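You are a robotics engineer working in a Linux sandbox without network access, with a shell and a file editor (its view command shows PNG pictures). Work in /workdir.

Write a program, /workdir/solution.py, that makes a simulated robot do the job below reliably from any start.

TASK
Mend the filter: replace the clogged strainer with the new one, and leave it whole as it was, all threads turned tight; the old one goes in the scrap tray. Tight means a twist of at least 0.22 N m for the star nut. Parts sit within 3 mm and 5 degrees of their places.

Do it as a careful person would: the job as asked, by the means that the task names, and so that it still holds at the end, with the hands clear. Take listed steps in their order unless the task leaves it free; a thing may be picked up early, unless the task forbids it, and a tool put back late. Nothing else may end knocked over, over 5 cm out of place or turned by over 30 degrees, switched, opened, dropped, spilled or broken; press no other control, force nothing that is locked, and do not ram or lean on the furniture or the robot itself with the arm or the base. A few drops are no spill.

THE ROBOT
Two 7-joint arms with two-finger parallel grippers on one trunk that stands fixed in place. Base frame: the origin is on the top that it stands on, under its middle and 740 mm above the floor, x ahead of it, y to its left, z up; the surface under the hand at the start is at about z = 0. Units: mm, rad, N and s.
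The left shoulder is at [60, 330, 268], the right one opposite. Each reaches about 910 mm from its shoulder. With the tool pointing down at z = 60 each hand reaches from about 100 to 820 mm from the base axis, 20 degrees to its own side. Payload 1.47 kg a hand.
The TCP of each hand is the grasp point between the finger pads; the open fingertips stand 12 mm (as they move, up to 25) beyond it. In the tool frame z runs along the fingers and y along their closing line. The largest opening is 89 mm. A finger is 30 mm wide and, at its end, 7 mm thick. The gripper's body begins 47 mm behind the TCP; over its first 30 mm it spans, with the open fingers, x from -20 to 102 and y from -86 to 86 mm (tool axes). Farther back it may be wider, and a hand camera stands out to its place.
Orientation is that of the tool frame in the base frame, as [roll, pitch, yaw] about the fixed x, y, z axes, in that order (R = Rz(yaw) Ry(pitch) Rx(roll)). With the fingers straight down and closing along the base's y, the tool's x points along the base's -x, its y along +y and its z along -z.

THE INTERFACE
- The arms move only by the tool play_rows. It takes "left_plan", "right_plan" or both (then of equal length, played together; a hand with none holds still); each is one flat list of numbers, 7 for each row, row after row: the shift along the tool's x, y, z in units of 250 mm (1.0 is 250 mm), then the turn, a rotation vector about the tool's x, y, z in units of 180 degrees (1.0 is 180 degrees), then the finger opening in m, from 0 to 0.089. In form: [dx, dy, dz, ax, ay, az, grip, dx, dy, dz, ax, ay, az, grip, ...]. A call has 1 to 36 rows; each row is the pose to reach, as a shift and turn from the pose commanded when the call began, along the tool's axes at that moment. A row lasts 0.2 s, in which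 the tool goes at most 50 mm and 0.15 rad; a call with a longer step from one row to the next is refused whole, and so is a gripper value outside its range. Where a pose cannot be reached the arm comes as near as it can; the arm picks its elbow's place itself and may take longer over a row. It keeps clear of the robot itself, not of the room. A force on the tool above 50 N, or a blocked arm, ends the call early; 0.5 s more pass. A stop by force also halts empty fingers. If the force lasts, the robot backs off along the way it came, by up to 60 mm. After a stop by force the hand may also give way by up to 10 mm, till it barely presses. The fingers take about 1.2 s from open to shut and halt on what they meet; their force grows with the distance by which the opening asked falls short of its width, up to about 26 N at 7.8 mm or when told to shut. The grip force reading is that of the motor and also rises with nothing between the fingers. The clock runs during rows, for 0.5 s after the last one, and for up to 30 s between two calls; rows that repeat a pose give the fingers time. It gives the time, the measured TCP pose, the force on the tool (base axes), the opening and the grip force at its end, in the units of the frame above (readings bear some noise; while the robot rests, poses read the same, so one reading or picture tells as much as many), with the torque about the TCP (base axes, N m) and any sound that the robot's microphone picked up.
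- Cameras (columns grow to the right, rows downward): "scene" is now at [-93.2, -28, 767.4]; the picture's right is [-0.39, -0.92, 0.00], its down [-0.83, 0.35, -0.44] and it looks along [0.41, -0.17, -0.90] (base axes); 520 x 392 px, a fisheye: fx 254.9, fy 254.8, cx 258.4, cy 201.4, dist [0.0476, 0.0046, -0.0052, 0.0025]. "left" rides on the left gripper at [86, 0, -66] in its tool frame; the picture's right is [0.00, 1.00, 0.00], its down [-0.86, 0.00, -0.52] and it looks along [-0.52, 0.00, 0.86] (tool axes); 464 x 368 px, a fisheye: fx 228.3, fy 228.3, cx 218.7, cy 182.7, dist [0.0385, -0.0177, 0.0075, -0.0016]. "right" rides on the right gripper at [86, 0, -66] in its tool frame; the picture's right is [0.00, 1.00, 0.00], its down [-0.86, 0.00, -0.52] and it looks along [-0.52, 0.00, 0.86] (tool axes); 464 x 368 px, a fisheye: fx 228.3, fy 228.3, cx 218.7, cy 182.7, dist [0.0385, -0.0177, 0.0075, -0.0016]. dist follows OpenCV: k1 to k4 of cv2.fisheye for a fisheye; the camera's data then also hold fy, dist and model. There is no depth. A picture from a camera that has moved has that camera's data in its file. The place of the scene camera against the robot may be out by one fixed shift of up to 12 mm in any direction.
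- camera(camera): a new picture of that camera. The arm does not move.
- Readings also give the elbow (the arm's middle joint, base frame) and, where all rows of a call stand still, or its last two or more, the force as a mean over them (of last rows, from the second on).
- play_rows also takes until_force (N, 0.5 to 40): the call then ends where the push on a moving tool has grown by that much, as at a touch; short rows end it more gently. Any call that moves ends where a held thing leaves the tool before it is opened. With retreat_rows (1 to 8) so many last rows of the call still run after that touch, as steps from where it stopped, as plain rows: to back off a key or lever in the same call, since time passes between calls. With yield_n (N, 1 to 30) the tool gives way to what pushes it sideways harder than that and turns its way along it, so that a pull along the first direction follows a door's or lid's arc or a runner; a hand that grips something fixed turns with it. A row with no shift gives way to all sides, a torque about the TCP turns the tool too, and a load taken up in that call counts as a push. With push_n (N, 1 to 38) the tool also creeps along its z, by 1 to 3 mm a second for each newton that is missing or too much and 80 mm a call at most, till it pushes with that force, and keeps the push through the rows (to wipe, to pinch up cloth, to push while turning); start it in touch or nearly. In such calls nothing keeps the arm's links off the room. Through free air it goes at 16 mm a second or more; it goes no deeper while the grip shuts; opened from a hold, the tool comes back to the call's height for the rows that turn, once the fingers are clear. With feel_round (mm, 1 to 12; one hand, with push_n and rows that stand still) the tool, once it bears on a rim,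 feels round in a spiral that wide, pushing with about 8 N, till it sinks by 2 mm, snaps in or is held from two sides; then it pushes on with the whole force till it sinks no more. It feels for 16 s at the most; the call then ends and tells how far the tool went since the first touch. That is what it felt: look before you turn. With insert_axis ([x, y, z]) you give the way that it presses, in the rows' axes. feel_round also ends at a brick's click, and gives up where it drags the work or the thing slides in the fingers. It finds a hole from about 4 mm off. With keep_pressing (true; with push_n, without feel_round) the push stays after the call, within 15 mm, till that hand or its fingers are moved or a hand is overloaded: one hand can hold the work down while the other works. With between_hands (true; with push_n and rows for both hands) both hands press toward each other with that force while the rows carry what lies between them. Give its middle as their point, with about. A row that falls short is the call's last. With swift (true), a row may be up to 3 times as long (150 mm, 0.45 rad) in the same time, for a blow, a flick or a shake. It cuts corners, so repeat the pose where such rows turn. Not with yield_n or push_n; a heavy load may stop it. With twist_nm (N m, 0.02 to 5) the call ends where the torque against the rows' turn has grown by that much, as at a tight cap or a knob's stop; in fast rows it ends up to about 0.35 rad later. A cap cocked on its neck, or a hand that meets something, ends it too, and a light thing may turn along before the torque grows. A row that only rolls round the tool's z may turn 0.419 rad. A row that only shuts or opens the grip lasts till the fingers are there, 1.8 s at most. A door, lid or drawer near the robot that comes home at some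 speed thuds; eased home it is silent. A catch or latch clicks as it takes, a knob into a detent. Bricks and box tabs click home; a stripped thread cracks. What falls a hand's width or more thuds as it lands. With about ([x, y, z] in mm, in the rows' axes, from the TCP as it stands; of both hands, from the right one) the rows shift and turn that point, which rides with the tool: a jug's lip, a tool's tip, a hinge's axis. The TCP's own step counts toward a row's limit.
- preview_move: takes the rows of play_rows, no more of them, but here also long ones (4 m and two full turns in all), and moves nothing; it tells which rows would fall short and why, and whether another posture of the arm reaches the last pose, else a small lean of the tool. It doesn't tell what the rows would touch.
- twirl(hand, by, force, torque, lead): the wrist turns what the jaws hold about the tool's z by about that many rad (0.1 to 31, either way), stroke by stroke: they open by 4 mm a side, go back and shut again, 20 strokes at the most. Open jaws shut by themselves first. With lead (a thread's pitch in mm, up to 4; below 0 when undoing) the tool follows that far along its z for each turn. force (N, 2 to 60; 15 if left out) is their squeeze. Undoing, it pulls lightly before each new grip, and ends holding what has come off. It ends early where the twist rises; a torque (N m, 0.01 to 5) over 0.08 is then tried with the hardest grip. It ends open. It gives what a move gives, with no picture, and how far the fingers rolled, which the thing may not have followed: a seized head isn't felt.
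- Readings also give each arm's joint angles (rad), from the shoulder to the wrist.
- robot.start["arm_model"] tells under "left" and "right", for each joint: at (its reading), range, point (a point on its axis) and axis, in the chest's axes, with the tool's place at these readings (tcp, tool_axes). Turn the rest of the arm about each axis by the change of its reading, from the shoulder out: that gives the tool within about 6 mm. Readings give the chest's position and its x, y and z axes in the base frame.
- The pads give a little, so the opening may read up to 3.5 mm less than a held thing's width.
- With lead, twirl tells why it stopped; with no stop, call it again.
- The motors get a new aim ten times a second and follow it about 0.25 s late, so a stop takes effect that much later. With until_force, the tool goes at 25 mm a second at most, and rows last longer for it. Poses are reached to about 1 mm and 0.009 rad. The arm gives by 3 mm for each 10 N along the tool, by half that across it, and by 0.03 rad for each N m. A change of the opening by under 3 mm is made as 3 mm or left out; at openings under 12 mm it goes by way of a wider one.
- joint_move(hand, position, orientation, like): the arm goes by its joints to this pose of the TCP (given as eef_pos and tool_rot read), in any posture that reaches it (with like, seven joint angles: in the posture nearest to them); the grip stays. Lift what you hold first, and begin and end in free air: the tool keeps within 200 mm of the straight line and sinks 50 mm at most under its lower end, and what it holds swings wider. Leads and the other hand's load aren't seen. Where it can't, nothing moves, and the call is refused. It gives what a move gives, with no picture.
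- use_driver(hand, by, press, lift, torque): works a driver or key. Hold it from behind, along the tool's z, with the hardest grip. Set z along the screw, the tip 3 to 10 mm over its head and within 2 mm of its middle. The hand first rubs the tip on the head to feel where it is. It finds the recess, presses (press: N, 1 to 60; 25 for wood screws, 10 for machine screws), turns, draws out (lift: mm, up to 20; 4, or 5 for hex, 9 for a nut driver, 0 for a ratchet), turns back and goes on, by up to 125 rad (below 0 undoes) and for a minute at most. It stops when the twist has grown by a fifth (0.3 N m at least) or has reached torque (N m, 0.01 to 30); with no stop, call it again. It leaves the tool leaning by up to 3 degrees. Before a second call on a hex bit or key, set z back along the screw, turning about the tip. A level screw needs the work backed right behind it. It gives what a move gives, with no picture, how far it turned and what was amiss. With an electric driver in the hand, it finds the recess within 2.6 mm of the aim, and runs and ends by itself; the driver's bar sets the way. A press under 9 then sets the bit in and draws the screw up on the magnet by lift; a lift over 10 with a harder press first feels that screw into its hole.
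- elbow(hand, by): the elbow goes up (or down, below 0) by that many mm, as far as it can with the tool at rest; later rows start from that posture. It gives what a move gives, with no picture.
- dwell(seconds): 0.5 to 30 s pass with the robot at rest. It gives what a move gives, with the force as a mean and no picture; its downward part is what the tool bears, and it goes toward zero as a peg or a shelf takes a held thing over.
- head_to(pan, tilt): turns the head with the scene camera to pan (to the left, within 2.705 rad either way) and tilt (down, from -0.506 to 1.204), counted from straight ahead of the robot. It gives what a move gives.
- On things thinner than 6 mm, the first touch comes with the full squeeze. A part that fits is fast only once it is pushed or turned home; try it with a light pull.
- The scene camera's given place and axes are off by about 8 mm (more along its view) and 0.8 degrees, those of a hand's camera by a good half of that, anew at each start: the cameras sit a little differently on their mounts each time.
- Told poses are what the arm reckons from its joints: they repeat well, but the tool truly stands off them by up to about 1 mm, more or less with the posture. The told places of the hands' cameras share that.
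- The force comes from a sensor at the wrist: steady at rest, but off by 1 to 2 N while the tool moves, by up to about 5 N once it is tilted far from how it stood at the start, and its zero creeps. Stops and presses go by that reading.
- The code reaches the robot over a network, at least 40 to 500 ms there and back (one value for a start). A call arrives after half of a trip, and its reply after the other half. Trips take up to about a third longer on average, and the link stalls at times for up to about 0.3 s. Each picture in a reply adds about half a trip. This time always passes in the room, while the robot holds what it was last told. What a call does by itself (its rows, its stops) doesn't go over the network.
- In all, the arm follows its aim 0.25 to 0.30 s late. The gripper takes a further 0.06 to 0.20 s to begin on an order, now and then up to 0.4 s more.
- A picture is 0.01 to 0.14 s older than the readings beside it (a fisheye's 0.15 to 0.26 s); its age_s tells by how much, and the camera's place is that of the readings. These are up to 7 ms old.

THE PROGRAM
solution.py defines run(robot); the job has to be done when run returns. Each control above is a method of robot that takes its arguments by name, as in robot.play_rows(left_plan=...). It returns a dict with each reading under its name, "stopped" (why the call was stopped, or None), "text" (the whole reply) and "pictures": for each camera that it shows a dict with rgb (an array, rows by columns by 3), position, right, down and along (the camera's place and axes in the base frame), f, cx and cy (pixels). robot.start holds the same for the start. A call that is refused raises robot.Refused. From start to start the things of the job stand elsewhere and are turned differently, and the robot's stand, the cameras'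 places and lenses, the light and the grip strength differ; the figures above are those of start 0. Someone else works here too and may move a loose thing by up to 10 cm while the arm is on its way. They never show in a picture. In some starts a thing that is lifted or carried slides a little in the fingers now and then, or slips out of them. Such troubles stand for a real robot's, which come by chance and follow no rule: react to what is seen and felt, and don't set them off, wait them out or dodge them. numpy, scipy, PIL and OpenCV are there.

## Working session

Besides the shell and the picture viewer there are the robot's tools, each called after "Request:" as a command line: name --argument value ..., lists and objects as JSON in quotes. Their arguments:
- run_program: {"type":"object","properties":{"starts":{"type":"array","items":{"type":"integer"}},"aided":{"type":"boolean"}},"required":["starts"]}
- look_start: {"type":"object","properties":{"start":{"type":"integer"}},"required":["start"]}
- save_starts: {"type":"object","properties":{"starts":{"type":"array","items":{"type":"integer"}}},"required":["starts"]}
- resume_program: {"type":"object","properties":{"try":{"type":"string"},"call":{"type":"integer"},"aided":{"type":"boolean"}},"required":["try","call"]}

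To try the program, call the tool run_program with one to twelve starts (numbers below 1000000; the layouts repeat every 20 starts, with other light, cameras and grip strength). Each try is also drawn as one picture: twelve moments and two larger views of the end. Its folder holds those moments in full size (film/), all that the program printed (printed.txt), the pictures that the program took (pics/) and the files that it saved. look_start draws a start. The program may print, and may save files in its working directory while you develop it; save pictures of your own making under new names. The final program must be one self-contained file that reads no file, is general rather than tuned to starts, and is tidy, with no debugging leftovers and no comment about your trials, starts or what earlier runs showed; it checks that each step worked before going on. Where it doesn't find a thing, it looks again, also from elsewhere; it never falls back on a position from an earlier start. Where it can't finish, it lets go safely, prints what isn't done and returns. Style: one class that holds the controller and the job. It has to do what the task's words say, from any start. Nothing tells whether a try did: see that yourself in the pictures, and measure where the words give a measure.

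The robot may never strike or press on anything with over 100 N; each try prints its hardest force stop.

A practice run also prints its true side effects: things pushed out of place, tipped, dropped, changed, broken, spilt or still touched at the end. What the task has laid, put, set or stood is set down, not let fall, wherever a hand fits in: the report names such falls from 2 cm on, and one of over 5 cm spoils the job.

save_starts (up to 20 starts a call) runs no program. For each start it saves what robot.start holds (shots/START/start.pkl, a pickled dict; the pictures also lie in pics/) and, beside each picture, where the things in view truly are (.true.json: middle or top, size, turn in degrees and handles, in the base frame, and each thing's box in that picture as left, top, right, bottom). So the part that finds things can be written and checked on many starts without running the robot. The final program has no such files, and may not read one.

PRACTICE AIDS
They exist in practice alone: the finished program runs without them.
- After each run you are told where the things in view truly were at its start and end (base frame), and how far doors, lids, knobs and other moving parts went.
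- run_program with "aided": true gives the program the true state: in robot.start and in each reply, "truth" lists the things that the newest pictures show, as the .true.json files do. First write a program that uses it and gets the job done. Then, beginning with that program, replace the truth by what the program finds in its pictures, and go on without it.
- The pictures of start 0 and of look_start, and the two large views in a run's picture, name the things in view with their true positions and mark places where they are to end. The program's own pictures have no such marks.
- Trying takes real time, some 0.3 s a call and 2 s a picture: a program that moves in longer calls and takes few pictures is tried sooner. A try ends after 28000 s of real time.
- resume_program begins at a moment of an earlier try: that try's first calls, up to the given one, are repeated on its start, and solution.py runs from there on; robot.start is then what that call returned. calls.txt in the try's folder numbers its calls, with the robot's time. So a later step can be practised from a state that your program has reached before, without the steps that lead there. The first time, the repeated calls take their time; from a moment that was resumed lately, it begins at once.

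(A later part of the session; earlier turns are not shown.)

```bash
cd /workdir && cat src/0_head.py src/1_move.py
```

```text
"""Mend the glue filter: swap the clogged strainer for the new one and close the filter up tight.

Lengths are in mm, angles in rad, forces in N. A part's pose is a 4 x 4 matrix whose origin is the middle of its
top face and whose z runs up its axis. A hand's aim is [x, y, z, yaw, lean, bank], with the yaw unwrapped.
"""
from types import SimpleNamespace as Record

import cv2
import numpy as np
from scipy.optimize import least_squares
from scipy.spatial.transform import Rotation

SIDE = {'left': 1, 'right': -1}
DOWN = np.diag([-1.0, 1.0, -1.0])
WIDE = 89.0
ROD_TOP = 141.0
TRAY_FLOOR = 4.0
PITCH = 1.25
TIGHT = 0.22
STROKE = 4.0
LOOKOUT = 235.0
POSTURE = [1.1, -0.5, -0.4, 2.0, -0.2, 1.6, -2.4]
MEETING = np.array([350.0, 0, 345])
UP = np.array([0, 0, 1.0, 0, 0, 0])

# The map of the bench: its cells' size and the lines of their middles.
CELL = 5
MAP_X, MAP_Y = np.arange(-100, 700, CELL), np.arange(-650, 650, CELL)

# How far a fitted pose may shift along and tilt about its axes: on its end, on its side, askew, between the fingers.
ON_END, ON_SIDE = (10, 10, 0.2, 0.002, 0.002), (0.3, 5, 5, 0.1, 0.01)
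ASKEW, HELD = (5, 5, 5, 0.1, 0.1), (0.15, 1, 10, 0.01, 0.3)

# How a part rests, which is also the face of it that looks up.
UPRIGHT, LYING, INVERTED = 1, 0, -1

# How the colour changes outward across a rim.
ANY, LIGHTER, DARKER, WARMER, COOLER = (0, 0, 0), (0.6,) * 3, (-0.6,) * 3, (0.7, 0, -0.7), (-0.7, 0, 0.7)

# seat: height of the top on the filter. grasp, brim: how far beyond an end the TCP is, alone and when two hands hold.
# rims: radius, level, lobe height, face that shows it, shown from the side, colour change.
# wall: radius and two levels of the plain side. marks, for each way to rest: colour, weight, radius, level.
PARTS = {
    'nut': Record(
        name='star nut', radius=20, height=18, seat=148, grasp=9, brim=16.5, wall=None,
        rims=[(6.3, 0, 0, UPRIGHT, False, DARKER), (4, 0, 0, UPRIGHT, False, LIGHTER),
              (18.5, 0, 1.5, UPRIGHT, True, ANY), (18.5, -16.5, 1.5, INVERTED, True, LIGHTER)],
        marks={UPRIGHT: [('light', 1, 5.2, 0), ('light', -1, 11, 0), ('bench', -0.5, 12, 0), ('grey', 0.2, 12, 0)],
               LYING: [('dark', 0.2, 19, -4), ('dark', 0.2, 19, -14), ('ground', -0.5, 19, -9), ('ground', 0.5, 28, -9)],
               INVERTED: [('dark', 0.4, 13, -17), ('ground', -0.5, 13, -17), ('ground', 0.5, 30, -17),
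                          ('light', -1.5, 5.2, -18), ('light', 1.5, 12, -17)]}),
    'dome': Record(
        name='dome', radius=28, height=90, seat=130, grasp=-8, brim=-6, wall=(27.6, -32, -85),
        rims=[(27.7, 0, 0, UPRIGHT, True, ANY), (4.6, -0.3, 0, UPRIGHT, False, ANY), (27.8, -12, 0, INVERTED, True, ANY),
              (9.6, -12.3, 0, INVERTED, False, ANY), (28, -90, 0, INVERTED, True, ANY)],
        marks={UPRIGHT: [('grey', 0.5, 12, 0), ('grey', 0.5, 23, 0), ('grey', -0.3, 35, 0), ('blue', -1, 16, 0)],
               LYING: [('grey', 0.4, 28, -6), ('grey', 0.3, 27, -45), ('grey', 0.3, 27, -80), ('grey', -0.5, 36, -45)],
               INVERTED: [('grey', 0.6, 17, -12), ('grey', 0.4, 17, -90), ('grey', -0.3, 35, -90)]}),
    'new': Record(
        name='new strainer', radius=19, height=72, seat=112, grasp=0, brim=-2, wall=(18, -30, -60),
        rims=[(19, 0, 0, UPRIGHT, True, WARMER), (9.5, -1.5, 0, UPRIGHT, False, ANY), (19, -8, 0, LYING, True, WARMER),
              (18.5, -64, 0, LYING, True, COOLER), (19, -72, 0, INVERTED, True, WARMER)],
        marks={UPRIGHT: [('blue', 1, 15, 0), ('blue', -0.5, 28, 0)],
               LYING: [('blue', 0.5, 19, -4), ('blue', 0.5, 19, -68), ('blue', -0.5, 18, -36)]}),
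    'old': Record(
        name='clogged strainer', radius=19, height=72, seat=112, grasp=0, brim=-2, wall=(18, -30, -60),
        rims=[(19, 0, 0, UPRIGHT, True, ANY), (9.5, -1.5, 0, UPRIGHT, False, ANY), (19, -8, 0, LYING, True, ANY),
              (18.5, -64, 0, LYING, True, COOLER), (19, -72, 0, INVERTED, True, ANY)],
        marks={UPRIGHT: [('grey', 0.4, 15, 0), ('brass', 0.8, 12, -75)],
               LYING: [('grey', 0.3, 19, -4), ('grey', 0.3, 19, -68), ('brass', 0.6, 18, -52)]}),
}
FILTER = Record(marks={UPRIGHT: [('dark', 1, 12, 0), ('grey', 1, 42, -142), ('bench', 1, 100, -148)]})


class FilterMender:
    """The controller of both arms and the job that they do."""

    def __init__(self, robot):
        self.robot = robot
        self.readings = robot.start
        self.aim = {hand: self.measured(hand, 0) for hand in SIDE}
        self.grip = {hand: WIDE for hand in SIDE}
        self.mount = {camera: np.zeros(6) for camera in ('scene', *SIDE)}
        self.bare = np.zeros((len(MAP_X), len(MAP_Y), 2), bool)
        self.fixtures = np.zeros(self.bare.shape[:2])
        self.axis = {}
        self.seats = {}
        self.places = {}
        self.last_seen = {}
        self.slipped = set()
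        self.tray = None
        self.main = 'left'
        self.held = None

    # ---------------------------------------------------------------- moving

    @classmethod
    def tool(cls, aim):
        """The tool's pose at one aim or at many."""
        aim = np.asarray(aim, float)
        pose = cls.pose(aim[..., :3])
        pose[..., :3, :3] = Rotation.from_euler('ZXY', aim[..., [3, 5, 4]] * [1, 1, -1]).as_matrix() @ DOWN
        return pose

    def measured(self, hand, near_yaw):
        turn = Rotation.from_euler('xyz', self.readings[hand + '_tool_rot']).as_matrix() @ DOWN
        angles = Rotation.from_matrix(turn).as_euler('ZXY')[[0, 2, 1]] * [1, -1, 1]
        angles[0] += 2 * np.pi * round((near_yaw - angles[0]) / (2 * np.pi))
        return np.append(self.readings[hand + '_eef_pos'], angles)

    def actual(self, hand):
        return self.measured(hand, self.aim[hand][3])

    def force(self, hand):
        return np.array(self.readings.get(hand + '_mean force', self.readings[hand + '_force']))

    def plan(self, hand, aims, grips):
        """The rows that take a hand through these aims."""
        steps = np.linalg.inv(self.tool(self.aim[hand])) @ self.tool(aims)
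        turns = Rotation.from_matrix(steps[:, :3, :3]).as_rotvec()
        for before, turn in zip(turns, turns[1:]):
            if np.linalg.norm(turn - before) > np.pi:
                turn *= 1 - 2 * np.pi / np.linalg.norm(turn)
        rows = np.column_stack([steps[:, :3, 3] / 250, turns / np.pi, np.broadcast_to(grips, len(aims)) / 1000])
        return {hand + '_plan': rows.ravel().tolist()}

    def play(self, hand, aims, grips=None, **limits):
        """Take a hand through the aims. True if it got to the last one, False if a given limit stopped it."""
        aims = np.array(aims)
        grips = np.broadcast_to(self.grip[hand] if grips is None else grips, len(aims))
        for first in range(0, len(aims), 36):
            start, rows = self.aim[hand], aims[first:first + 36]
            self.readings = self.robot.play_rows(**self.plan(hand, rows, grips[first:first + 36]), **limits)
            self.aim[hand], self.grip[hand] = rows[-1].copy(), grips[first + len(rows) - 1]
            actual = self.measured(hand, (start[3] + rows[-1, 3]) / 2)
            miss = abs(actual - rows[-1])
            if self.readings['stopped'] or miss[:3].max() > 6 or miss[3:].max() > 0.08:
                way = (rows[-1] - start)[:3]
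                self.aim[hand] = actual
                if 'until_force' in limits and way.any() and miss[3:].max() < 0.03:
                    self.aim[hand] = start + (rows[-1] - start) * ((actual - start)[:3] @ way) / (way @ way)
                self.check_hold(hand)
                if limits:
                    return False
                raise InterruptedError(f"the {hand} hand was stopped: {self.readings['stopped'] or 'out of reach'}")
            self.check_hold(hand)
        return True

    def check_hold(self, hand):
        if self.held and self.held.hand == hand:
            left = 'left the' in (self.readings['stopped'] or '')
            if left or self.readings[hand + '_finger_gap'] < 12:
                part, self.held = self.held.part, None
                self.last_seen[part] = self.actual(hand)[:2]
                self.slipped.add(part)
                raise InterruptedError(f'the {PARTS[part].name} slipped out of the fingers')

    @staticmethod
    def line(start, goal, step=45):
        """Aims along a straight move, each within a row's reach of the one before."""
        change = abs(goal - start)
        count = max(np.linalg.norm(change[:3]) / step, change[3:].sum() / (0.14 if change[:2].any() else 0.13), 1)
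        return np.linspace(start, goal, int(np.ceil(count)) + 1)[1:]

    def move(self, hand, goal, step=45, **limits):
        return self.play(hand, self.line(self.aim[hand], goal, step), **limits)

    def rise(self, hand, by, step=45, **limits):
        return self.move(hand, self.aim[hand] + by * UP, step, **limits)

    def set_grip(self, hand, opening):
        self.play(hand, [self.aim[hand]] * 2, opening)

    def rest(self, seconds=0.5):
        self.readings = self.robot.dwell(seconds=seconds)

    @staticmethod
    def polar(hand, place):
        """Distance and heading of one place or many from a hand's shoulder."""
        x, y = place[..., 0] - 60, place[..., 1] - 330 * SIDE[hand]
        return np.hypot(x, y), np.arctan2(y, x)

    def facing(self, hand, place):
        """The aim at a place with the camera toward the robot, as far as the wrist's range lets it be."""
        yaw = SIDE[hand] * max(0, SIDE[hand] * self.polar(hand, np.asarray(place))[1] + 0.4)
        return np.array([*place, yaw, 0, 0], float)

    def route(self, hand, goal):
        """The legs of a way to the goal: up, across above all that stands there and round the shoulder, and down."""
        start = self.aim[hand]
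        across = np.linspace(start, goal, 200)
        distance, heading = self.polar(hand, across)
        bulge = np.maximum(min(distance[0], distance[-1], 250) - distance, 0)
        across[:, :2] += bulge[:, None] * np.column_stack([np.cos(heading), np.sin(heading)])
        lowest = (across[::8, 2] - self.clearance(across[::8], self.hull(hand), self.relief(15))).max() + 10
        across[:, 2] = np.linspace(max(start[2], lowest), max(goal[2], lowest), len(across))
        steps = abs(np.diff(across, axis=0))
        rows = np.append(0, np.maximum(np.linalg.norm(steps[:, :3], axis=1) / 45, steps[:, 3:].sum(1) / 0.14).cumsum())
        marks = np.linspace(0, rows[-1], int(rows[-1]) + 2)[1:]
        legs = [np.column_stack([np.interp(marks, rows, column) for column in across.T])]
        if across[0, 2] > start[2] + 1:
            legs.insert(0, self.line(start, across[0]))
        if across[-1, 2] > goal[2] + 1:
            legs.append(self.line(across[-1], goal))
        else:
            legs[-1][-1] = goal
        return legs

    def reaches(self, hand, goal, *further):
        """Whether a hand can travel to the goal and go on through the further aims, with the other hand away."""
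        self.make_way(hand)
        aims = np.vstack(self.route(hand, goal))
        aims = np.vstack([aims[::-1][::max(3, len(aims) // 30 + 1)][::-1], *further])
        try:
            return 'fall short' not in self.robot.preview_move(**self.plan(hand, aims, self.grip[hand]))['text']
        except self.robot.Refused:
            return False

    def travel(self, hand, goal, opening=None):
        """Go to an aim through free air, after sending the other hand out of the way."""
        self.make_way(hand)
        self.follow(hand, goal, opening)

    def follow(self, hand, goal, opening=None):
        for leg in self.route(hand, goal):
            self.play(hand, leg, opening)
            self.aim[hand] += 0.3 * (self.actual(hand) - self.aim[hand])

    @staticmethod
    def other(hand):
        return 'left' if hand == 'right' else 'right'

    def make_way(self, hand):
        self.withdraw(self.other(hand))

    def home(self, hand):
        return self.facing(hand, (300, 450 * SIDE[hand], 340))

    def is_home(self, hand):
        return np.linalg.norm((self.home(hand) - self.aim[hand])[:3]) < 20

    def withdraw(self, hand):
        if not self.is_home(hand):
            self.follow(hand, self.home(hand), WIDE)

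    def unwind(self, hand):
        """Take a hand home by its joints, into the posture that the unwrapped yaws count from."""
        self.rise(hand, 400 - self.aim[hand][2])
        self.aim[hand] = self.home(hand) + 60 * UP
        turn = Rotation.from_matrix(self.tool(self.aim[hand])[:3, :3]).as_euler('xyz')
        self.readings = self.robot.joint_move(
            hand=hand, position=self.aim[hand][:3].tolist(), orientation=turn.tolist(), like=POSTURE)
        self.move(hand, self.home(hand))

    # ---------------------------------------------------------------- room to move

    def note_bench(self, view):
        """Mark the cells of the map, on the bench and a little above it, that this view shows to be empty."""
        bench = cv2.erode(view.colours['bench'] * (view.rgb.mean(2) > 35), np.ones((3, 3), np.uint8))
        seen = self.sample(bench, self.project(view, self.grid(MAP_X, MAP_Y, [0, 22])))
        self.bare |= seen.reshape(self.bare.shape) > 0.8

    def covered(self):
        return cv2.medianBlur((~self.bare.all(2)).astype(np.uint8), 3)

    @staticmethod
    def within(place, radius):
        return np.hypot(MAP_X[:, None] - place[0], MAP_Y - place[1]) <= radius

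    def note_fixtures(self):
        """Keep the heights of the filter's body and of the leaflet behind it, which rises steeply from its front."""
        axis, covered = self.axis[self.main], self.covered()
        behind = ~self.within(axis, 70) & (MAP_X[:, None] > axis[0]) & (self.tray_depth(MAP_X[:, None], MAP_Y) < -25)
        big = cv2.morphologyEx(covered * behind, cv2.MORPH_OPEN, np.ones((15, 15), np.uint8))
        labels = cv2.connectedComponents(big)[1]
        leaflet = big * np.isin(labels, labels[:, abs(MAP_Y - axis[1]) < 150])
        body = self.within(axis, 95) * cv2.morphologyEx(covered, cv2.MORPH_CLOSE, np.ones((3, 3), np.uint8))
        self.fixtures = np.max([2.8 * CELL * leaflet.cumsum(0), 38 * body, 46 * self.within(axis, 40)], 0).clip(0, 270)

    def relief(self, margin, without=None):
        """Heights over the map, widened by a margin. What isn't known is taken to rise steeply from its edge."""
        if not self.axis:
            return np.full(self.fixtures.shape, 270.0)
        axis = self.axis[self.main]
        heights = np.minimum(2.8 * CELL * cv2.distanceTransform(self.covered(), cv2.DIST_L2, 5), 270)
        heights[self.within(axis, 95)] = 0
        for part, pose in self.places.items():
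            heights[self.within(pose[:3, 3], PARTS[part].radius + 25) & (heights < 75)] = 0
        heights = np.maximum(heights, self.fixtures)
        if self.tray is not None:
            depth = self.tray_depth(MAP_X[:, None], MAP_Y)
            heights[depth > -25] = 0
            heights[abs(depth - 4) < 5] = 36
        for part in self.places.keys() - {without}:
            shape, pose = PARTS[part], self.places[part]
            for point in self.spine(part, pose):
                top = point[2] + shape.radius * np.hypot(*pose[:2, 2])
                heights = np.maximum(heights, top * self.within(point, shape.radius))
        if without is None or self.where(without) != 'filter':
            heights = np.maximum(heights, ROD_TOP * self.within(axis, 7))
        size = 2 * round(margin / CELL) + 1
        return cv2.dilate(heights, cv2.getStructuringElement(cv2.MORPH_ELLIPSE, (size, size)))

    def spine(self, part, pose):
        return self.carry(pose, np.outer(np.linspace(0, -PARTS[part].height, 6), [0, 0, 1]))

    @staticmethod
    def boxes(opening):
        """Opposite corners of boxes round the gripper's camera, body, links and fingers, in the tool's frame."""
        half = opening / 2
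        side = np.array([[(40, 0, -137), (105, 50, -47)], [(-40, 0, -137), (40, half + 42, -47)],
                         [(-18, half, -47), (18, half + 36, -14)], [(-15, half, -14), (15, half + 9, 24)]])
        return np.stack([side, side * [1, -1, 1]], 1).reshape(-1, 2, 3)

    def hull(self, hand, opening=None):
        """Points of the gripper and of what it holds, in the tool's frame."""
        held = self.held if self.held and self.held.hand == hand else None
        points = np.vstack([self.grid(*map(np.linspace, one, other, (abs(other - one) / (13, 13, 45)).astype(int) + 2))
                            for one, other in self.boxes(opening or self.readings[hand + '_finger_gap'])])
        if held:
            shape = PARTS[held.part]
            rings = [self.ring(radius, level) for radius in (8, shape.radius - 2) for level in (-2, 2 - shape.height)]
            points = np.vstack([points, self.carry(held.pose, np.vstack(rings))])
        return points

    def clearance(self, aims, hull, heights):
        """How far the hull stays above the heights at one aim or at each of many."""
        points = self.carry(self.tool(aims), hull)
        return (points[..., 2] - heights[self.cell(points)]).min(-1)

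    @staticmethod
    def cell(points):
        return tuple(np.clip(np.rint((points[..., i] - line[0]) / CELL).astype(int), 0, len(line) - 1)
                     for i, line in enumerate((MAP_X, MAP_Y)))

    def choose(self, options, hull, without, lift):
        """The cheapest of the (cost, hand, aim) options that has room and that the arm reaches from above."""
        options = [(cost, hand, aim) for cost, hand, aim in options
                   if 0.2 < SIDE[hand] * (aim[3] - self.polar(hand, aim)[1]) < 2 * np.pi - 0.4]
        aims = np.reshape([aim for _, _, aim in options], (-1, 6))
        tight, easy, roomy = (self.clearance(aims, hull, self.relief(margin, without)) > 0.5 for margin in (0, 5, 20))
        costs = np.array([cost for cost, _, _ in options]) - 8 * easy - 2 * roomy
        for index in [index for index in np.argsort(costs) if tight[index]][:60]:
            _, hand, aim = options[index]
            if self.reaches(hand, aim + lift * UP, aim + lift / 2 * UP, aim, aim - 8 * UP):
                return hand, aim
        return None, None
```

```bash
cd /workdir && cat src/2_see.py
```

```text
    # ---------------------------------------------------------------- pictures

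    def view(self, picture, camera):
        """A picture with its camera's geometry and maps of its colours, taken relative to the green bench."""
        rgb = cv2.GaussianBlur(picture['rgb'].astype(np.float32), (0, 0), 0.6)
        log = np.log(rgb + 12)
        green, warm, light = log[..., 1] - (log[..., 0] + log[..., 2]) / 2, log[..., 0] - log[..., 2], log.mean(2)
        bench = green > min(0.12, np.percentile(green, 90))
        green, warm, light = (c - np.median(c[bench]) for c in (green, warm, light))
        ramp = self.ramp
        red = ramp(warm / 2 - green, 0.26, 0.36) * ramp(warm / 2 + green, 0.1, 0)
        plain = ramp(abs(warm - 0.05), 0.4, 0.25) * (1 - red)
        grey = ramp(green, -0.06, -0.14) * plain
        colours = {'bench': plain - grey, 'ground': plain - grey + red, 'red': red, 'grey': grey, 'light': light,
                   'dark': grey * ramp(light, 0, -0.5), 'blue': ramp(warm, -0.25, -0.55),
                   'brass': ramp(warm, 0.25, 0.6) * ramp(green, -0.4, -0.28)}
        gx, gy = (cv2.Sobel(log, cv2.CV_32F, *order, scale=0.125) for order in ((1, 0), (0, 1)))
        xx, xy, yy = (cv2.GaussianBlur(g.sum(2), (0, 0), 1.0) for g in (gx * gx, gx * gy, gy * gy))
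        view = Record(camera=camera, picture=picture, rgb=rgb, colours=colours,
                      tool=self.tool(self.actual(camera)) if camera in SIDE else None,
                      grain=np.dstack([xx - yy, 2 * xy]) / (xx + yy + 0.003)[..., None],
                      middle=np.array([picture['cx'], picture['cy']]), focal=np.array([picture['f'], picture['fy']]),
                      lens=list(picture['dist'])[::-1] + [1])
        return self.mounted(view, self.mount[camera])

    @staticmethod
    def mounted(view, mount):
        """The view with its camera shifted and turned by the error of its mount."""
        axes = np.array([view.picture[key] for key in ('right', 'down', 'along')], float)
        view.centre = np.array(view.picture['position'], float) + mount[:3] @ axes
        view.axes = Rotation.from_rotvec(mount[3:]).as_matrix() @ axes
        return view

    @staticmethod
    def ramp(value, zero, one):
        return np.clip((value - zero) / (one - zero), 0, 1)

    @staticmethod
    def project(view, points):
        q = (points - view.centre) @ view.axes.T
        radius = np.hypot(q[..., 0], q[..., 1]) + 1e-9
        angle = np.minimum(np.arctan2(radius, q[..., 2]), 1.6)
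        return view.middle + view.focal * q[..., :2] * (angle * np.polyval(view.lens, angle ** 2) / radius)[..., None]

    @staticmethod
    def sample(image, pixels):
        """The image at these pixels, and zero outside it."""
        flat = pixels.reshape(-1, 2).astype(np.float32)
        padded = np.resize(flat, (len(flat) // 1024 + 1, 1024, 2))
        values = cv2.remap(image, padded, None, cv2.INTER_LINEAR).reshape((-1,) + image.shape[2:])
        return values[:len(flat)].reshape(pixels.shape[:-1] + image.shape[2:])

    @staticmethod
    def ring(radius, level, count=12):
        angle = np.arange(count) * 2 * np.pi / count
        return np.stack([radius * np.cos(angle), radius * np.sin(angle), np.full(count, float(level))], 1)

    @staticmethod
    def pose(place, turn=(0, 0, 0)):
        """Poses from places and rotation vectors, one or many of either."""
        place, turn = np.broadcast_arrays(np.asarray(place, float), np.asarray(turn, float))
        pose = np.tile(np.eye(4), place.shape[:-1] + (1, 1))
        pose[..., :3, :3] = Rotation.from_rotvec(turn.reshape(-1, 3).copy()).as_matrix().reshape(place.shape + (3,))
        pose[..., :3, 3] = place
        return pose

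    @staticmethod
    def carry(pose, points):
        return points @ np.swapaxes(pose[..., :3, :3], -1, -2) + pose[..., None, :3, 3]

    @staticmethod
    def grid(*axes):
        return np.stack(np.meshgrid(*axes, indexing='ij'), -1).reshape(-1, len(axes)).astype(float)

    def outline(self, view, part, poses, stride=1):
        """Points of a part's rims and walls at each pose, with their pixels, normals, colour changes and visibility."""
        shape = PARTS[part]
        eye = np.einsum('ni,nij->nj', view.centre - poses[:, :3, 3], poses[:, :3, :3])
        pieces = []
        for radius, level, lobes, face, side, cue in shape.rims:
            angle = np.linspace(0, 2 * np.pi, 48 if radius > 12 else 20, endpoint=False)[::stride]
            points, ahead = (np.stack([np.cos(a), np.sin(a), 0 * a], 1) * (radius + lobes * np.cos(6 * a))[:, None]
                             + [0, 0, level] for a in (angle, angle + 0.01))
            outward = np.cross(ahead - points, [0, 0, 1])
            outward /= np.linalg.norm(outward, axis=1, keepdims=True)
            sight = eye[:, None] - points
            sight /= np.linalg.norm(sight, axis=2, keepdims=True)
            seen = (face * sight[..., 2] > 0.2) | (side & ((outward * sight).sum(2) > 0.12))
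            pieces.append((points, ahead, outward, np.tile(cue, (len(angle), 1)), seen[..., None]))
        for way in (1, -1) if shape.wall else ():
            radius, top, bottom = shape.wall
            distance = np.hypot(eye[:, 0], eye[:, 1]) + 1e-9
            angle = np.arctan2(eye[:, 1], eye[:, 0]) + way * np.arccos(np.minimum(radius / distance, 1))
            outward = np.stack([np.cos(angle), np.sin(angle), 0 * angle], 1)[:, None]
            points = radius * outward + np.linspace(top, bottom, 10)[::stride, None] * [0, 0, 1]
            pieces.append((points, points + [0, 0, 0.2], outward, ANY, (distance > 2 * radius)[:, None, None]))
        points, ahead, outward, cues, seen = (
            np.concatenate(column, 1) for column in zip(*(np.broadcast_arrays(*piece) for piece in pieces)))
        pixels, tangent = (self.project(view, self.carry(poses, p)) for p in (points, ahead))
        normals = (tangent - pixels)[..., ::-1] * [1, -1]
        normals /= np.hypot(normals[..., :1], normals[..., 1:]) + 1e-9
        return points, pixels, normals, outward, cues, seen[..., 0]

    @staticmethod
    def stance(pose):
        return int(np.sign(pose[2, 2])) if abs(pose[2, 2]) > 0.7 else LYING

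    def colour_match(self, view, shape, poses):
        """How well the colours suit each of these poses, which all rest the same way. A lying one has its x up."""
        stance, total = self.stance(poses[0]), 0
        for colour, weight, radius, level in shape.marks[stance]:
            points = self.ring(radius, level)
            if stance == LYING:
                points = points[[3, 9] if radius > shape.radius else [-1, 0, 1]]
            total += weight * self.sample(view.colours[colour], self.project(view, self.carry(poses, points))).mean(-1)
        return total

    def edge_match(self, view, part, poses, blur=0):
        """How well the picture's edges run along the outline at each pose."""
        _, pixels, normals, *_, seen = self.outline(view, part, poses, 2)
        grain = self.sample(cv2.GaussianBlur(view.grain, (0, 0), blur) if blur else view.grain, pixels)
        nx, ny = normals[..., 0], normals[..., 1]
        agreement = grain[..., 0] * (nx * nx - ny * ny) + grain[..., 1] * 2 * nx * ny
        return (agreement * seen).sum(1) / np.maximum(seen.sum(1), 1)

    def nearest_edges(self, view, part, pose, reach):
        """The visible outline points, and how far along its normal and how strong the edge near each one is."""
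        *columns, seen = self.outline(view, part, pose[None])
        points, pixels, normals, outward, cues = (column[seen] for column in columns)
        beyond = self.project(view, self.carry(pose, points + outward)) - pixels
        normals *= np.sign((normals * beyond).sum(1, keepdims=True))
        steps = np.arange(-reach - 1, reach + 1.1, 0.5)
        line = pixels[:, None] + normals[:, None] * steps[:, None]
        profile = sum(self.sample(view.rgb, line + k * normals[:, None, ::-1] * [1, -1]) for k in (-1, 0, 1)) / 3
        slope = (profile[:, 2:] - profile[:, :-2]) / (profile.mean((1, 2), keepdims=True) + 20)
        strength = np.where(cues.any(1)[:, None], (slope * cues[:, None]).sum(2), np.linalg.norm(slope, axis=2))
        before, here, after = strength[:, :-2], strength[:, 1:-1], strength[:, 2:]
        peaks = here * (here >= before) * (here > after) * np.exp(-0.5 * (steps[2:-2] / reach) ** 2)
        best = np.arange(len(points)), peaks.argmax(1)
        shift = 0.25 * (after - before)[best] / np.maximum((2 * here - before - after)[best], 1e-6)
        offsets = steps[2:-2][best[1]] + np.clip(shift, -0.25, 0.25)
        return Record(points=points, pixels=pixels, normals=normals, offsets=offsets,
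                      weights=self.ramp(peaks[best], 0.015, 0.07))

    def fit(self, views, part, start, freedom, frame):
        """Refine a pose on the pictures' edges. freedom: how far it may shift and tilt along frame's axes."""
        freedom = np.append(freedom, 0.5)

        def moved(change):
            change = change * freedom
            pose = start.copy()
            pose[:3, :3] = (Rotation.from_rotvec(frame[:, :2] @ change[3:5]).as_matrix() @ start[:3, :3]
                            @ Rotation.from_rotvec([0, 0, change[5] * (part == 'nut')]).as_matrix())
            pose[:3, 3] += frame @ change[:3]
            return pose

        def misses(change):
            return np.concatenate([
                ((self.project(view, self.carry(moved(change), edge.points)) - edge.pixels) * edge.normals).sum(1)
                - edge.offsets for view, edge in zip(views, edges)])

        change = np.zeros(6)
        for reach in (4, 3, 2, 2, 1.5):
            edges = [self.nearest_edges(view, part, moved(change), reach) for view in views]
            miss, weights, step = misses(change), np.concatenate([edge.weights for edge in edges]), np.zeros(6)
            slopes = np.stack([misses(change + 1e-3 * unit) - miss for unit in np.eye(6)], 1) / 1e-3
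            for _ in range(5):
                weighted = slopes.T * weights / (1 + ((miss + slopes @ step) / (0.3 * reach)) ** 2)
                step = -np.linalg.solve(weighted @ slopes + np.eye(6), weighted @ miss + change)
            change += step
        return self.judged(views, part, moved(change))

    def judged(self, views, part, pose):
        """A pose with the share of its outline that is seen and its colour match; of several views, the second best."""
        fits = []
        for view in views:
            edges = self.nearest_edges(view, part, pose, 2.5)
            share = (edges.weights * (abs(edges.offsets) < 1)).sum() / max(len(edges.weights), 1)
            colour = self.colour_match(view, PARTS[part], pose[None])[0]
            fits.append(Record(pose=pose, share=share, colour=colour, score=share + 0.5 * min(colour, 0.8)))
        return sorted(fits, key=lambda fit: fit.score)[-2:][0]

    def best_pose(self, view, part, poses, freedom, frame=None, starts=3):
        """The best fit near any of the poses."""
        colour = self.colour_match(view, PARTS[part], poses)
        keep = np.argsort(-colour)[:1500 if part != 'nut' else 300]
        poses, colour = poses[keep], colour[keep]
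        if part == 'nut':
            spins = self.pose(0, np.outer(np.arange(-2, 3), [0, 0, np.pi / 15]))
            poses, colour = (poses[:, None] @ spins).reshape(-1, 4, 4), np.repeat(colour, len(spins))
        fits = [self.fit([view], part, start, freedom, start[:3, :3] if frame is None else frame)
                for start in self.apart(poses, 0.5 * colour + self.edge_match(view, part, poses), 4, starts)]
        return max(fits, key=lambda fit: fit.score)

    @staticmethod
    def apart(poses, scores, distance, count=3):
        """The best few poses that lie at a distance from each other."""
        best = []
        for _ in range(count):
            best.append(poses[scores.argmax()])
            scores = scores - 10 * (np.linalg.norm(poses[:, :3, 3] - best[-1][:3, 3], axis=1) < distance)
        return best
```

```bash
cd /workdir && cat src/3_find.py
```

```text
    # ---------------------------------------------------------------- finding things

    def look(self, camera):
        self.rest()
        return self.view(self.robot.camera(camera=camera)['pictures'][camera], camera)

    def around(self, place, reach, step):
        span = np.arange(-reach, reach + 0.1, step)
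        return self.pose(np.asarray(place) + self.grid(span, span, [0]))

    def find_filter(self, scene):
        """Find the filter in the scene, then make sure of it and of each hand's camera from close by."""
        poses = self.pose(self.grid(np.arange(120, 460, 4), np.arange(-400, 400, 4), [PARTS['nut'].seat]))
        score = self.colour_match(scene, FILTER, poses)
        for _ in range(3):
            rough = poses[score.argmax(), :3, 3]
            score[np.linalg.norm(poses[:, :3, 3] - rough, axis=1) < 60] = -1
            self.main = 'left' if rough[1] > -40 else 'right'
            other = self.other(self.main)
            self.axis = {self.main: rough[:2]}
            self.bare[:] = False
            self.note_bench(scene)
            self.note_fixtures()
            views = self.calibrate(self.main, rough)
            if views:
                self.axis[other] = self.axis[self.main]
                views += self.calibrate(other, np.append(self.axis[other], rough[2]))
                axes = np.array([scene.picture[key] for key in ('right', 'down', 'along')])
                self.mount['scene'] = np.append(axes @ np.append(self.axis[self.main] - rough[:2], 0), np.zeros(3))
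                self.bare[:] = False
                for view in views + [scene, self.look('scene')]:
                    self.note_bench(self.mounted(view, self.mount[view.camera]))
                self.note_fixtures()
                return True
        return False

    def calibrate(self, hand, top):
        """Look at the nut from several sides, and solve for the filter's axis and the error of the camera's mount."""
        views, pixels = [], []
        spread = np.array([6, 6, 6, 0.012, 0.012, 0.012, 30, 30])
        guess = np.array([0, 0, 0, 0, 0, 0, *top[:2]], float)
        solved = guess

        def misses(trial):
            centre = np.append(trial[6:], top[2])
            off = [self.project(self.mounted(view, trial[:6]), centre) - pixel for view, pixel in zip(views, pixels)]
            return np.append(np.ravel(off) / 0.5, (trial - guess) / spread)

        for ahead, aside, height, yaw in ((0, 0, 110, 0), (0, 60, 60, 0), (50, -60, 45, 0), (0, 0, 32, 0),
                                          (0, 0, 40, 1.6), (0, 0, 100, 3.1), (0, 0, 35, 3.1)):
            centre = np.append(solved[6:], top[2])
            aim = self.facing(hand, centre + [ahead, aside, height]) + [0, 0, 0, SIDE[hand] * yaw, 0, 0]
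            aim[2] -= min(self.clearance(aim, self.hull(hand), self.relief(10)) - 5, 0)
            if not self.reaches(hand, aim):
                continue
            self.travel(hand, aim, WIDE)
            view = self.mounted(self.look(hand), solved[:6])
            found = self.best_pose(view, 'nut', self.around(centre, 20 if views else 45, 1), (10, 10, 6, 0.01, 0.01))
            if found.share > 0.45 and found.colour > 0.3:
                views.append(view)
                pixels.append(self.project(view, found.pose[:3, 3]))
                solved = least_squares(misses, solved, x_scale=spread, loss='soft_l1', f_scale=2).x
        if len(views) < 5 or np.median(abs(misses(solved)[:-8])) > 2:
            return []
        self.mount[hand], self.axis[hand] = solved[:6], solved[6:]
        return views

    def find_tray(self, view):
        """Note the red tray's middle and axes, if the view shows enough of it."""
        x, y = np.arange(0, 700, 2), np.arange(-650, 650, 2)
        red = self.sample(view.colours['red'], self.project(view, self.grid(x, y, [25]))).reshape(len(x), -1) > 0.5
        solid = cv2.morphologyEx(cv2.medianBlur(red.astype(np.uint8), 5), cv2.MORPH_OPEN, np.ones((11, 11), np.uint8))
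        count, labels = cv2.connectedComponents(solid)
        for label in range(1, count):
            rows, columns = np.nonzero(labels == label)
            outline = cv2.convexHull(np.column_stack([x[rows], y[columns]]).astype(np.float32))
            middle, size, angle = cv2.minAreaRect(outline)
            if 110 < min(size) and max(size) < 190 and cv2.contourArea(outline) > 0.75 * size[0] * size[1]:
                angle = np.radians(angle + 90 * (size[0] > size[1]))
                self.tray = Record(middle=np.array(middle), across=np.array([np.cos(angle), np.sin(angle)]))
                return True
        return False

    def tray_depth(self, x, y):
        """How far places lie inside the tray's outer edge."""
        (cos, sin), x, y = self.tray.across, x - self.tray.middle[0], y - self.tray.middle[1]
        return np.minimum(65 - abs(x * cos + y * sin), 75 - abs(y * cos - x * sin))

    def middle(self, part, pose):
        return pose[..., :3, 3] - pose[..., :3, 2] * PARTS[part].height / 2

    def centred(self, part, middles, headings, tilt):
        """The poses of a part at each of the middles, tilted so far with its foot toward each of the headings."""
        turns = Rotation.from_euler('ZY', self.grid(headings, [-tilt])).as_rotvec()
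        poses = self.pose(np.reshape(middles, (-1, 1, 3))) @ self.pose(0, turns)
        return poses.reshape(-1, 4, 4) @ self.pose([0, 0, PARTS[part].height / 2])

    @staticmethod
    def level(part, stance):
        """The height of the middle of a part that rests on the bench."""
        return PARTS[part].radius if stance == LYING else PARTS[part].height / 2

    def where(self, part):
        """'filter', 'tray' or 'bench' for a part that is known to rest there properly, else None."""
        pose, shape = self.places.get(part), PARTS[part]
        if pose is None:
            return None
        middle = self.middle(part, pose)
        if self.tray is not None and self.tray_depth(*middle[:2]) > 12:
            return 'tray'
        if pose[2, 2] < np.cos(0.06):
            return None
        over_seat = pose[2, 3] - shape.seat
        if np.linalg.norm(middle[:2] - self.axis[self.main]) < 3.5 and -2 < over_seat < (9.5 if part == 'nut' else 2):
            return 'filter'
        return 'bench' if abs(pose[2, 3] - shape.height) < 2 else None

    @staticmethod
    def freedom(pose):
        return ON_END if abs(pose[2, 2]) > 0.995 else ON_SIDE if abs(pose[2, 2]) < 0.1 else ASKEW

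    def refit(self, view, part, pose, quick=False):
        """The best fit of a resting part near a pose, which may have had its ends the wrong way round."""
        freedom, fits = self.freedom(pose), []
        tilt = np.arccos(np.round(pose[2, 2]) if freedom is ON_END else pose[2, 2])
        headings = np.arctan2(-pose[1, 2], -pose[0, 2]) + 0.07 * (np.zeros(1) if freedom is ON_END else np.arange(-3, 4))
        middles = self.middle(part, pose) + self.grid(*[np.arange(-3, 4, 1.5) if quick else np.arange(-6, 7)] * 2, [0])
        for flip in (0, np.pi) if INVERTED in PARTS[part].marks else (0,):
            poses = self.centred(part, middles, headings + flip, abs(flip - tilt))
            fits.append(self.best_pose(view, part, poses, freedom, starts=1 if quick else 3))
        return fits[0] if fits[0].score > fits[-1].score - 0.05 else fits[-1]

    @staticmethod
    def convincing(fit):
        return fit.share > 0.75 or fit.share > 0.45 and fit.colour > 0.4

    def in_sight(self, view, points):
        """Which points lie near a hand's camera, in its picture and not behind the wide open gripper."""
        eye, ends = (self.carry(np.linalg.inv(view.tool), p) for p in (view.centre[None], points))
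        depths = (self.boxes(WIDE)[2:, :, None] - eye) / (ends - eye + 1e-9)
        enters, leaves = depths.min(1).max(-1), depths.max(1).min(-1)
        framed = (abs(self.project(view, points) - view.middle) < view.middle - 10).all(1)
        return framed & (np.linalg.norm(ends - eye, axis=1) < 480) & ~((0 < enters) & (enters < leaves)).any(0)

    def occupied(self, views, points):
        """The points in sight of the last view that no view shows against the bench or tray and no known part fills."""
        for view in views[::-1]:
            ground = cv2.erode(view.colours['ground'], np.ones((3, 3) if view is views[-1] else (7, 7), np.uint8))
            points = points[self.sample(ground, self.project(view, points)) < 0.7]
        for part, pose in self.places.items():
            points = points[np.linalg.norm(points[:, None] - self.spine(part, pose), axis=2).min(1) > 25]
        return points[self.in_sight(views[-1], points)]

    def candidates(self, views, part, stance):
        """A few rough poses on the bench, apart from each other, that suit the colours and edges in the last view."""
        view, shape, step = views[-1], PARTS[part], 3 if stance != LYING or part == 'nut' else 4
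        middles = self.grid(np.arange(-60, 620, step), np.arange(-560, 560, step), [self.level(part, stance)])
        in_tray = self.tray_depth(*middles.T[:2]) > 0
        middles[:, 2] += TRAY_FLOOR * in_tray
        was_free = self.fixtures < 40 if part == 'new' else self.bare[..., 0] & (self.fixtures == 0)
        middles = self.occupied(views, middles[was_free[self.cell(middles)] | in_tray])
        beside = self.project(view, middles[:, None] + self.ring(shape.radius + 12, 0))
        middles = middles[self.sample(view.colours['ground'], beside).mean(1) > 0.25]
        if not len(middles):
            return []
        headings = np.arange(24) * np.pi / 12 if stance == LYING else [0]
        poses = self.centred(part, middles, headings, (1 - stance) * np.pi / 2)
        colour = self.colour_match(view, shape, poses)
        keep = np.argsort(-colour)[:4000]
        return self.apart(poses[keep], np.minimum(colour[keep], 0.8) + self.edge_match(view, part, poses[keep]), 15)

    def spot(self, views, part):
        """Fits of a part in the last view, best first: on the rod or on the bench, and any way up."""
        on_rod = np.append(self.axis[self.main], PARTS[part].seat) + self.grid(*[np.arange(-3, 4)] * 2, range(30))
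        fits = [self.best_pose(views[-1], part, self.pose(on_rod), (3, 3, 10, 0.03, 0.03))]
        for stance in PARTS[part].marks:
            fits += [self.refit(views[-1], part, pose, True) for pose in self.candidates(views, part, stance)]
        return sorted(filter(self.convincing, fits), key=lambda fit: -fit.score)

    def perched(self, views, part):
        """The likeliest poses of a part that hangs or leans on the rod, bred from random ones."""
        shape, random = PARTS[part], np.random.default_rng(len(views))
        half, reach = shape.height / 2, shape.radius + shape.height / 4
        x, y, z, heading, rise = random.uniform((-reach, -reach, shape.seat - half, -np.pi, -1),
                                                (reach, reach, ROD_TOP + half, np.pi, 1), (100000, 5)).T
        turns = Rotation.from_euler('ZY', np.column_stack([heading, -np.arccos(rise)])).as_rotvec()
        poses = self.pose(np.column_stack([x, y, z]) + [*self.axis[self.main], 0], turns)
        body = np.vstack([self.ring(shape.radius - 4, level, 6) for level in (half - 3, 3 - half)])
        top = self.pose([0, 0, half])

        def solid(view):
            colour = 0.5 * (part == 'nut') * view.colours['dark'] - view.colours['ground']
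            return self.sample(colour, self.project(view, self.carry(poses, body))).mean(1)

        poses = poses[np.argsort(-sum(map(solid, views)))[:3000]]
        for blur, spread in ((3, 5), (3, 4), (2, 3), (2, 2), (1, 1.5), (1, 1)):
            score = sum(solid(view) + self.edge_match(view, part, poses @ top, blur) for view in views)
            best = np.array(self.apart(poses, score, spread, 40))
            changes = random.normal(size=(25, 6)) * spread * [1, 1, 1, 0.03, 0.03, 0.1 * (part == 'nut')]
            changes[0] = 0
            poses = (best[:, None] @ self.pose(changes[:, :3], changes[:, 3:])).reshape(-1, 4, 4)
        ends = best[0] @ self.pose(0, [(0, 0, 0), (np.pi, 0, 0)]) @ top
        return [pose for pose in ends if self.stance(pose) in shape.marks]

    def borne_out(self, views, part, poses):
        """The best fit near any of the poses that two of the views agree on, if there is one."""
        fits = []
        for pose in poses:
            witnesses = [view for view in views if self.in_sight(view, self.middle(part, pose)[None])[0]]
            if len(witnesses) > 1:
                fits.append(self.fit(witnesses, part, pose, self.freedom(pose), pose[:3, :3]))
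        fits = [fit for fit in fits if fit.share > 0.55 and fit.colour > 0.3]
        return max(fits, key=lambda fit: fit.score, default=None)

    def watch(self, hand, part):
        """Bring a part's pose up to date. If it isn't where it was, it is taken off the map and the result is False."""
        view = self.look(hand)
        self.note_bench(view)
        found = self.refit(view, part, self.forget(part))
        if self.convincing(found):
            self.places[part] = found.pose
        return part in self.places

    def forget(self, part):
        """Take a part off the map, and return the pose that it had there."""
        if part in self.places:
            self.last_seen[part] = self.places[part][:2, 3]
        return self.places.pop(part, None)

    def search(self, part, promising):
        """Look for a part, first where it was last and then all over the bench, and at each find from other sides."""
        axis = self.axis[self.main]
        hint, views, followed = self.last_seen.get(part, axis), [], [axis]
        places = [hint, *self.grid((220, 350, 480), (100, 280, -100, -280)), *self.grid([300], (470, -470))]
        stops = [(place, 0) for place in places if self.fixtures[self.cell(place)] < 100]
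        stops += [(place, turn) for place in self.grid([100], (130, -130)) for turn in (0, 2.8)]
        stops += [(axis, turn) for turn in (1.3, 2.6, 3.9, 5.2)]
        stops.sort(key=lambda stop: np.linalg.norm(stop[0] - hint))
        while stops:
            place, turn = stops.pop(0)
            hand = self.hover(place, turn)
            if not hand:
                continue
            views = views[-4:] + [self.look(hand)]
            self.note_bench(views[-1])
            fits = self.spot(views, part)
            found = self.borne_out(views, part, [fit.pose for fit in fits])
            if not found and place is axis and turn > 2:
                found = self.borne_out(views, part, self.perched(views[-4:], part))
            if found:
                self.places[part] = found.pose
                return True
            for fit in fits[::-1]:
                place = self.middle(part, fit.pose)[:2]
                if fit.share > promising and np.linalg.norm(place - followed, axis=1).min() > 25:
                    followed.append(place)
                    stops[:0] = [(place, turn) for turn in (0.9, 2.2, 3.5)]
        return False

    def hover(self, place, turn):
        """Point a hand's camera at a place from high above. Returns that hand, or None if neither gets there."""
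        for hand in SIDE:
            if self.aim[hand][2] < LOOKOUT - 5:
                self.rise(hand, LOOKOUT - self.aim[hand][2])
        for hand in sorted(SIDE, key=lambda hand: abs(self.polar(hand, place)[0] - 380) + 100 * self.is_home(hand)):
            aim = self.facing(hand, (*place, LOOKOUT)) + [0, 0, 0, SIDE[hand] * turn, 0, 0]
            aim[:2] -= 45 * (turn > 0) * np.array([np.cos(aim[3]), np.sin(aim[3])])
            aim[2] -= min(self.clearance(aim, self.hull(hand, WIDE), self.relief(15)) - 10, 0)
            if self.reaches(hand, aim):
                self.travel(hand, aim, WIDE)
                return hand
        return None

    def fit_held(self, view, hand, part, near):
        """The pose in the tool's frame of the part between the fingers, sought about the given one."""
        tool = self.tool(self.actual(hand))
        for reach, tilt in ((3, 0.1), (16, 0.7)):
            shifts, tilts = np.linspace(-reach, reach, 2 * reach + 1), np.arange(-tilt, tilt + 0.01, 0.05)
            changes = self.grid(shifts, [0], shifts, [0], tilts, [0])
            poses = self.pose(near[:3, 3] + changes[:, :3], changes[:, 3:])
            poses[:, :3, :3] = poses[:, :3, :3] @ near[:3, :3]
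            found = self.best_pose(view, part, tool @ poses, HELD, tool[:3, :3])
            if found.share > 0.6 and found.colour > 0.45:
                break
        return np.linalg.inv(tool) @ found.pose if found.share > 0.45 else None

    def look_at_held(self):
        """Bring the pose of the held part up to date, since it may have slid. Returns the view."""
        held = self.held
        view = self.look(held.hand)
        self.check_hold(held.hand)
        seen = self.fit_held(view, held.hand, held.part, held.pose)
        if seen is not None:
            held.pose = self.pose(seen[:3, 3] + held.bias[:3], held.bias[3:])
            held.pose[:3, :3] = held.pose[:3, :3] @ seen[:3, :3]
        return view
```

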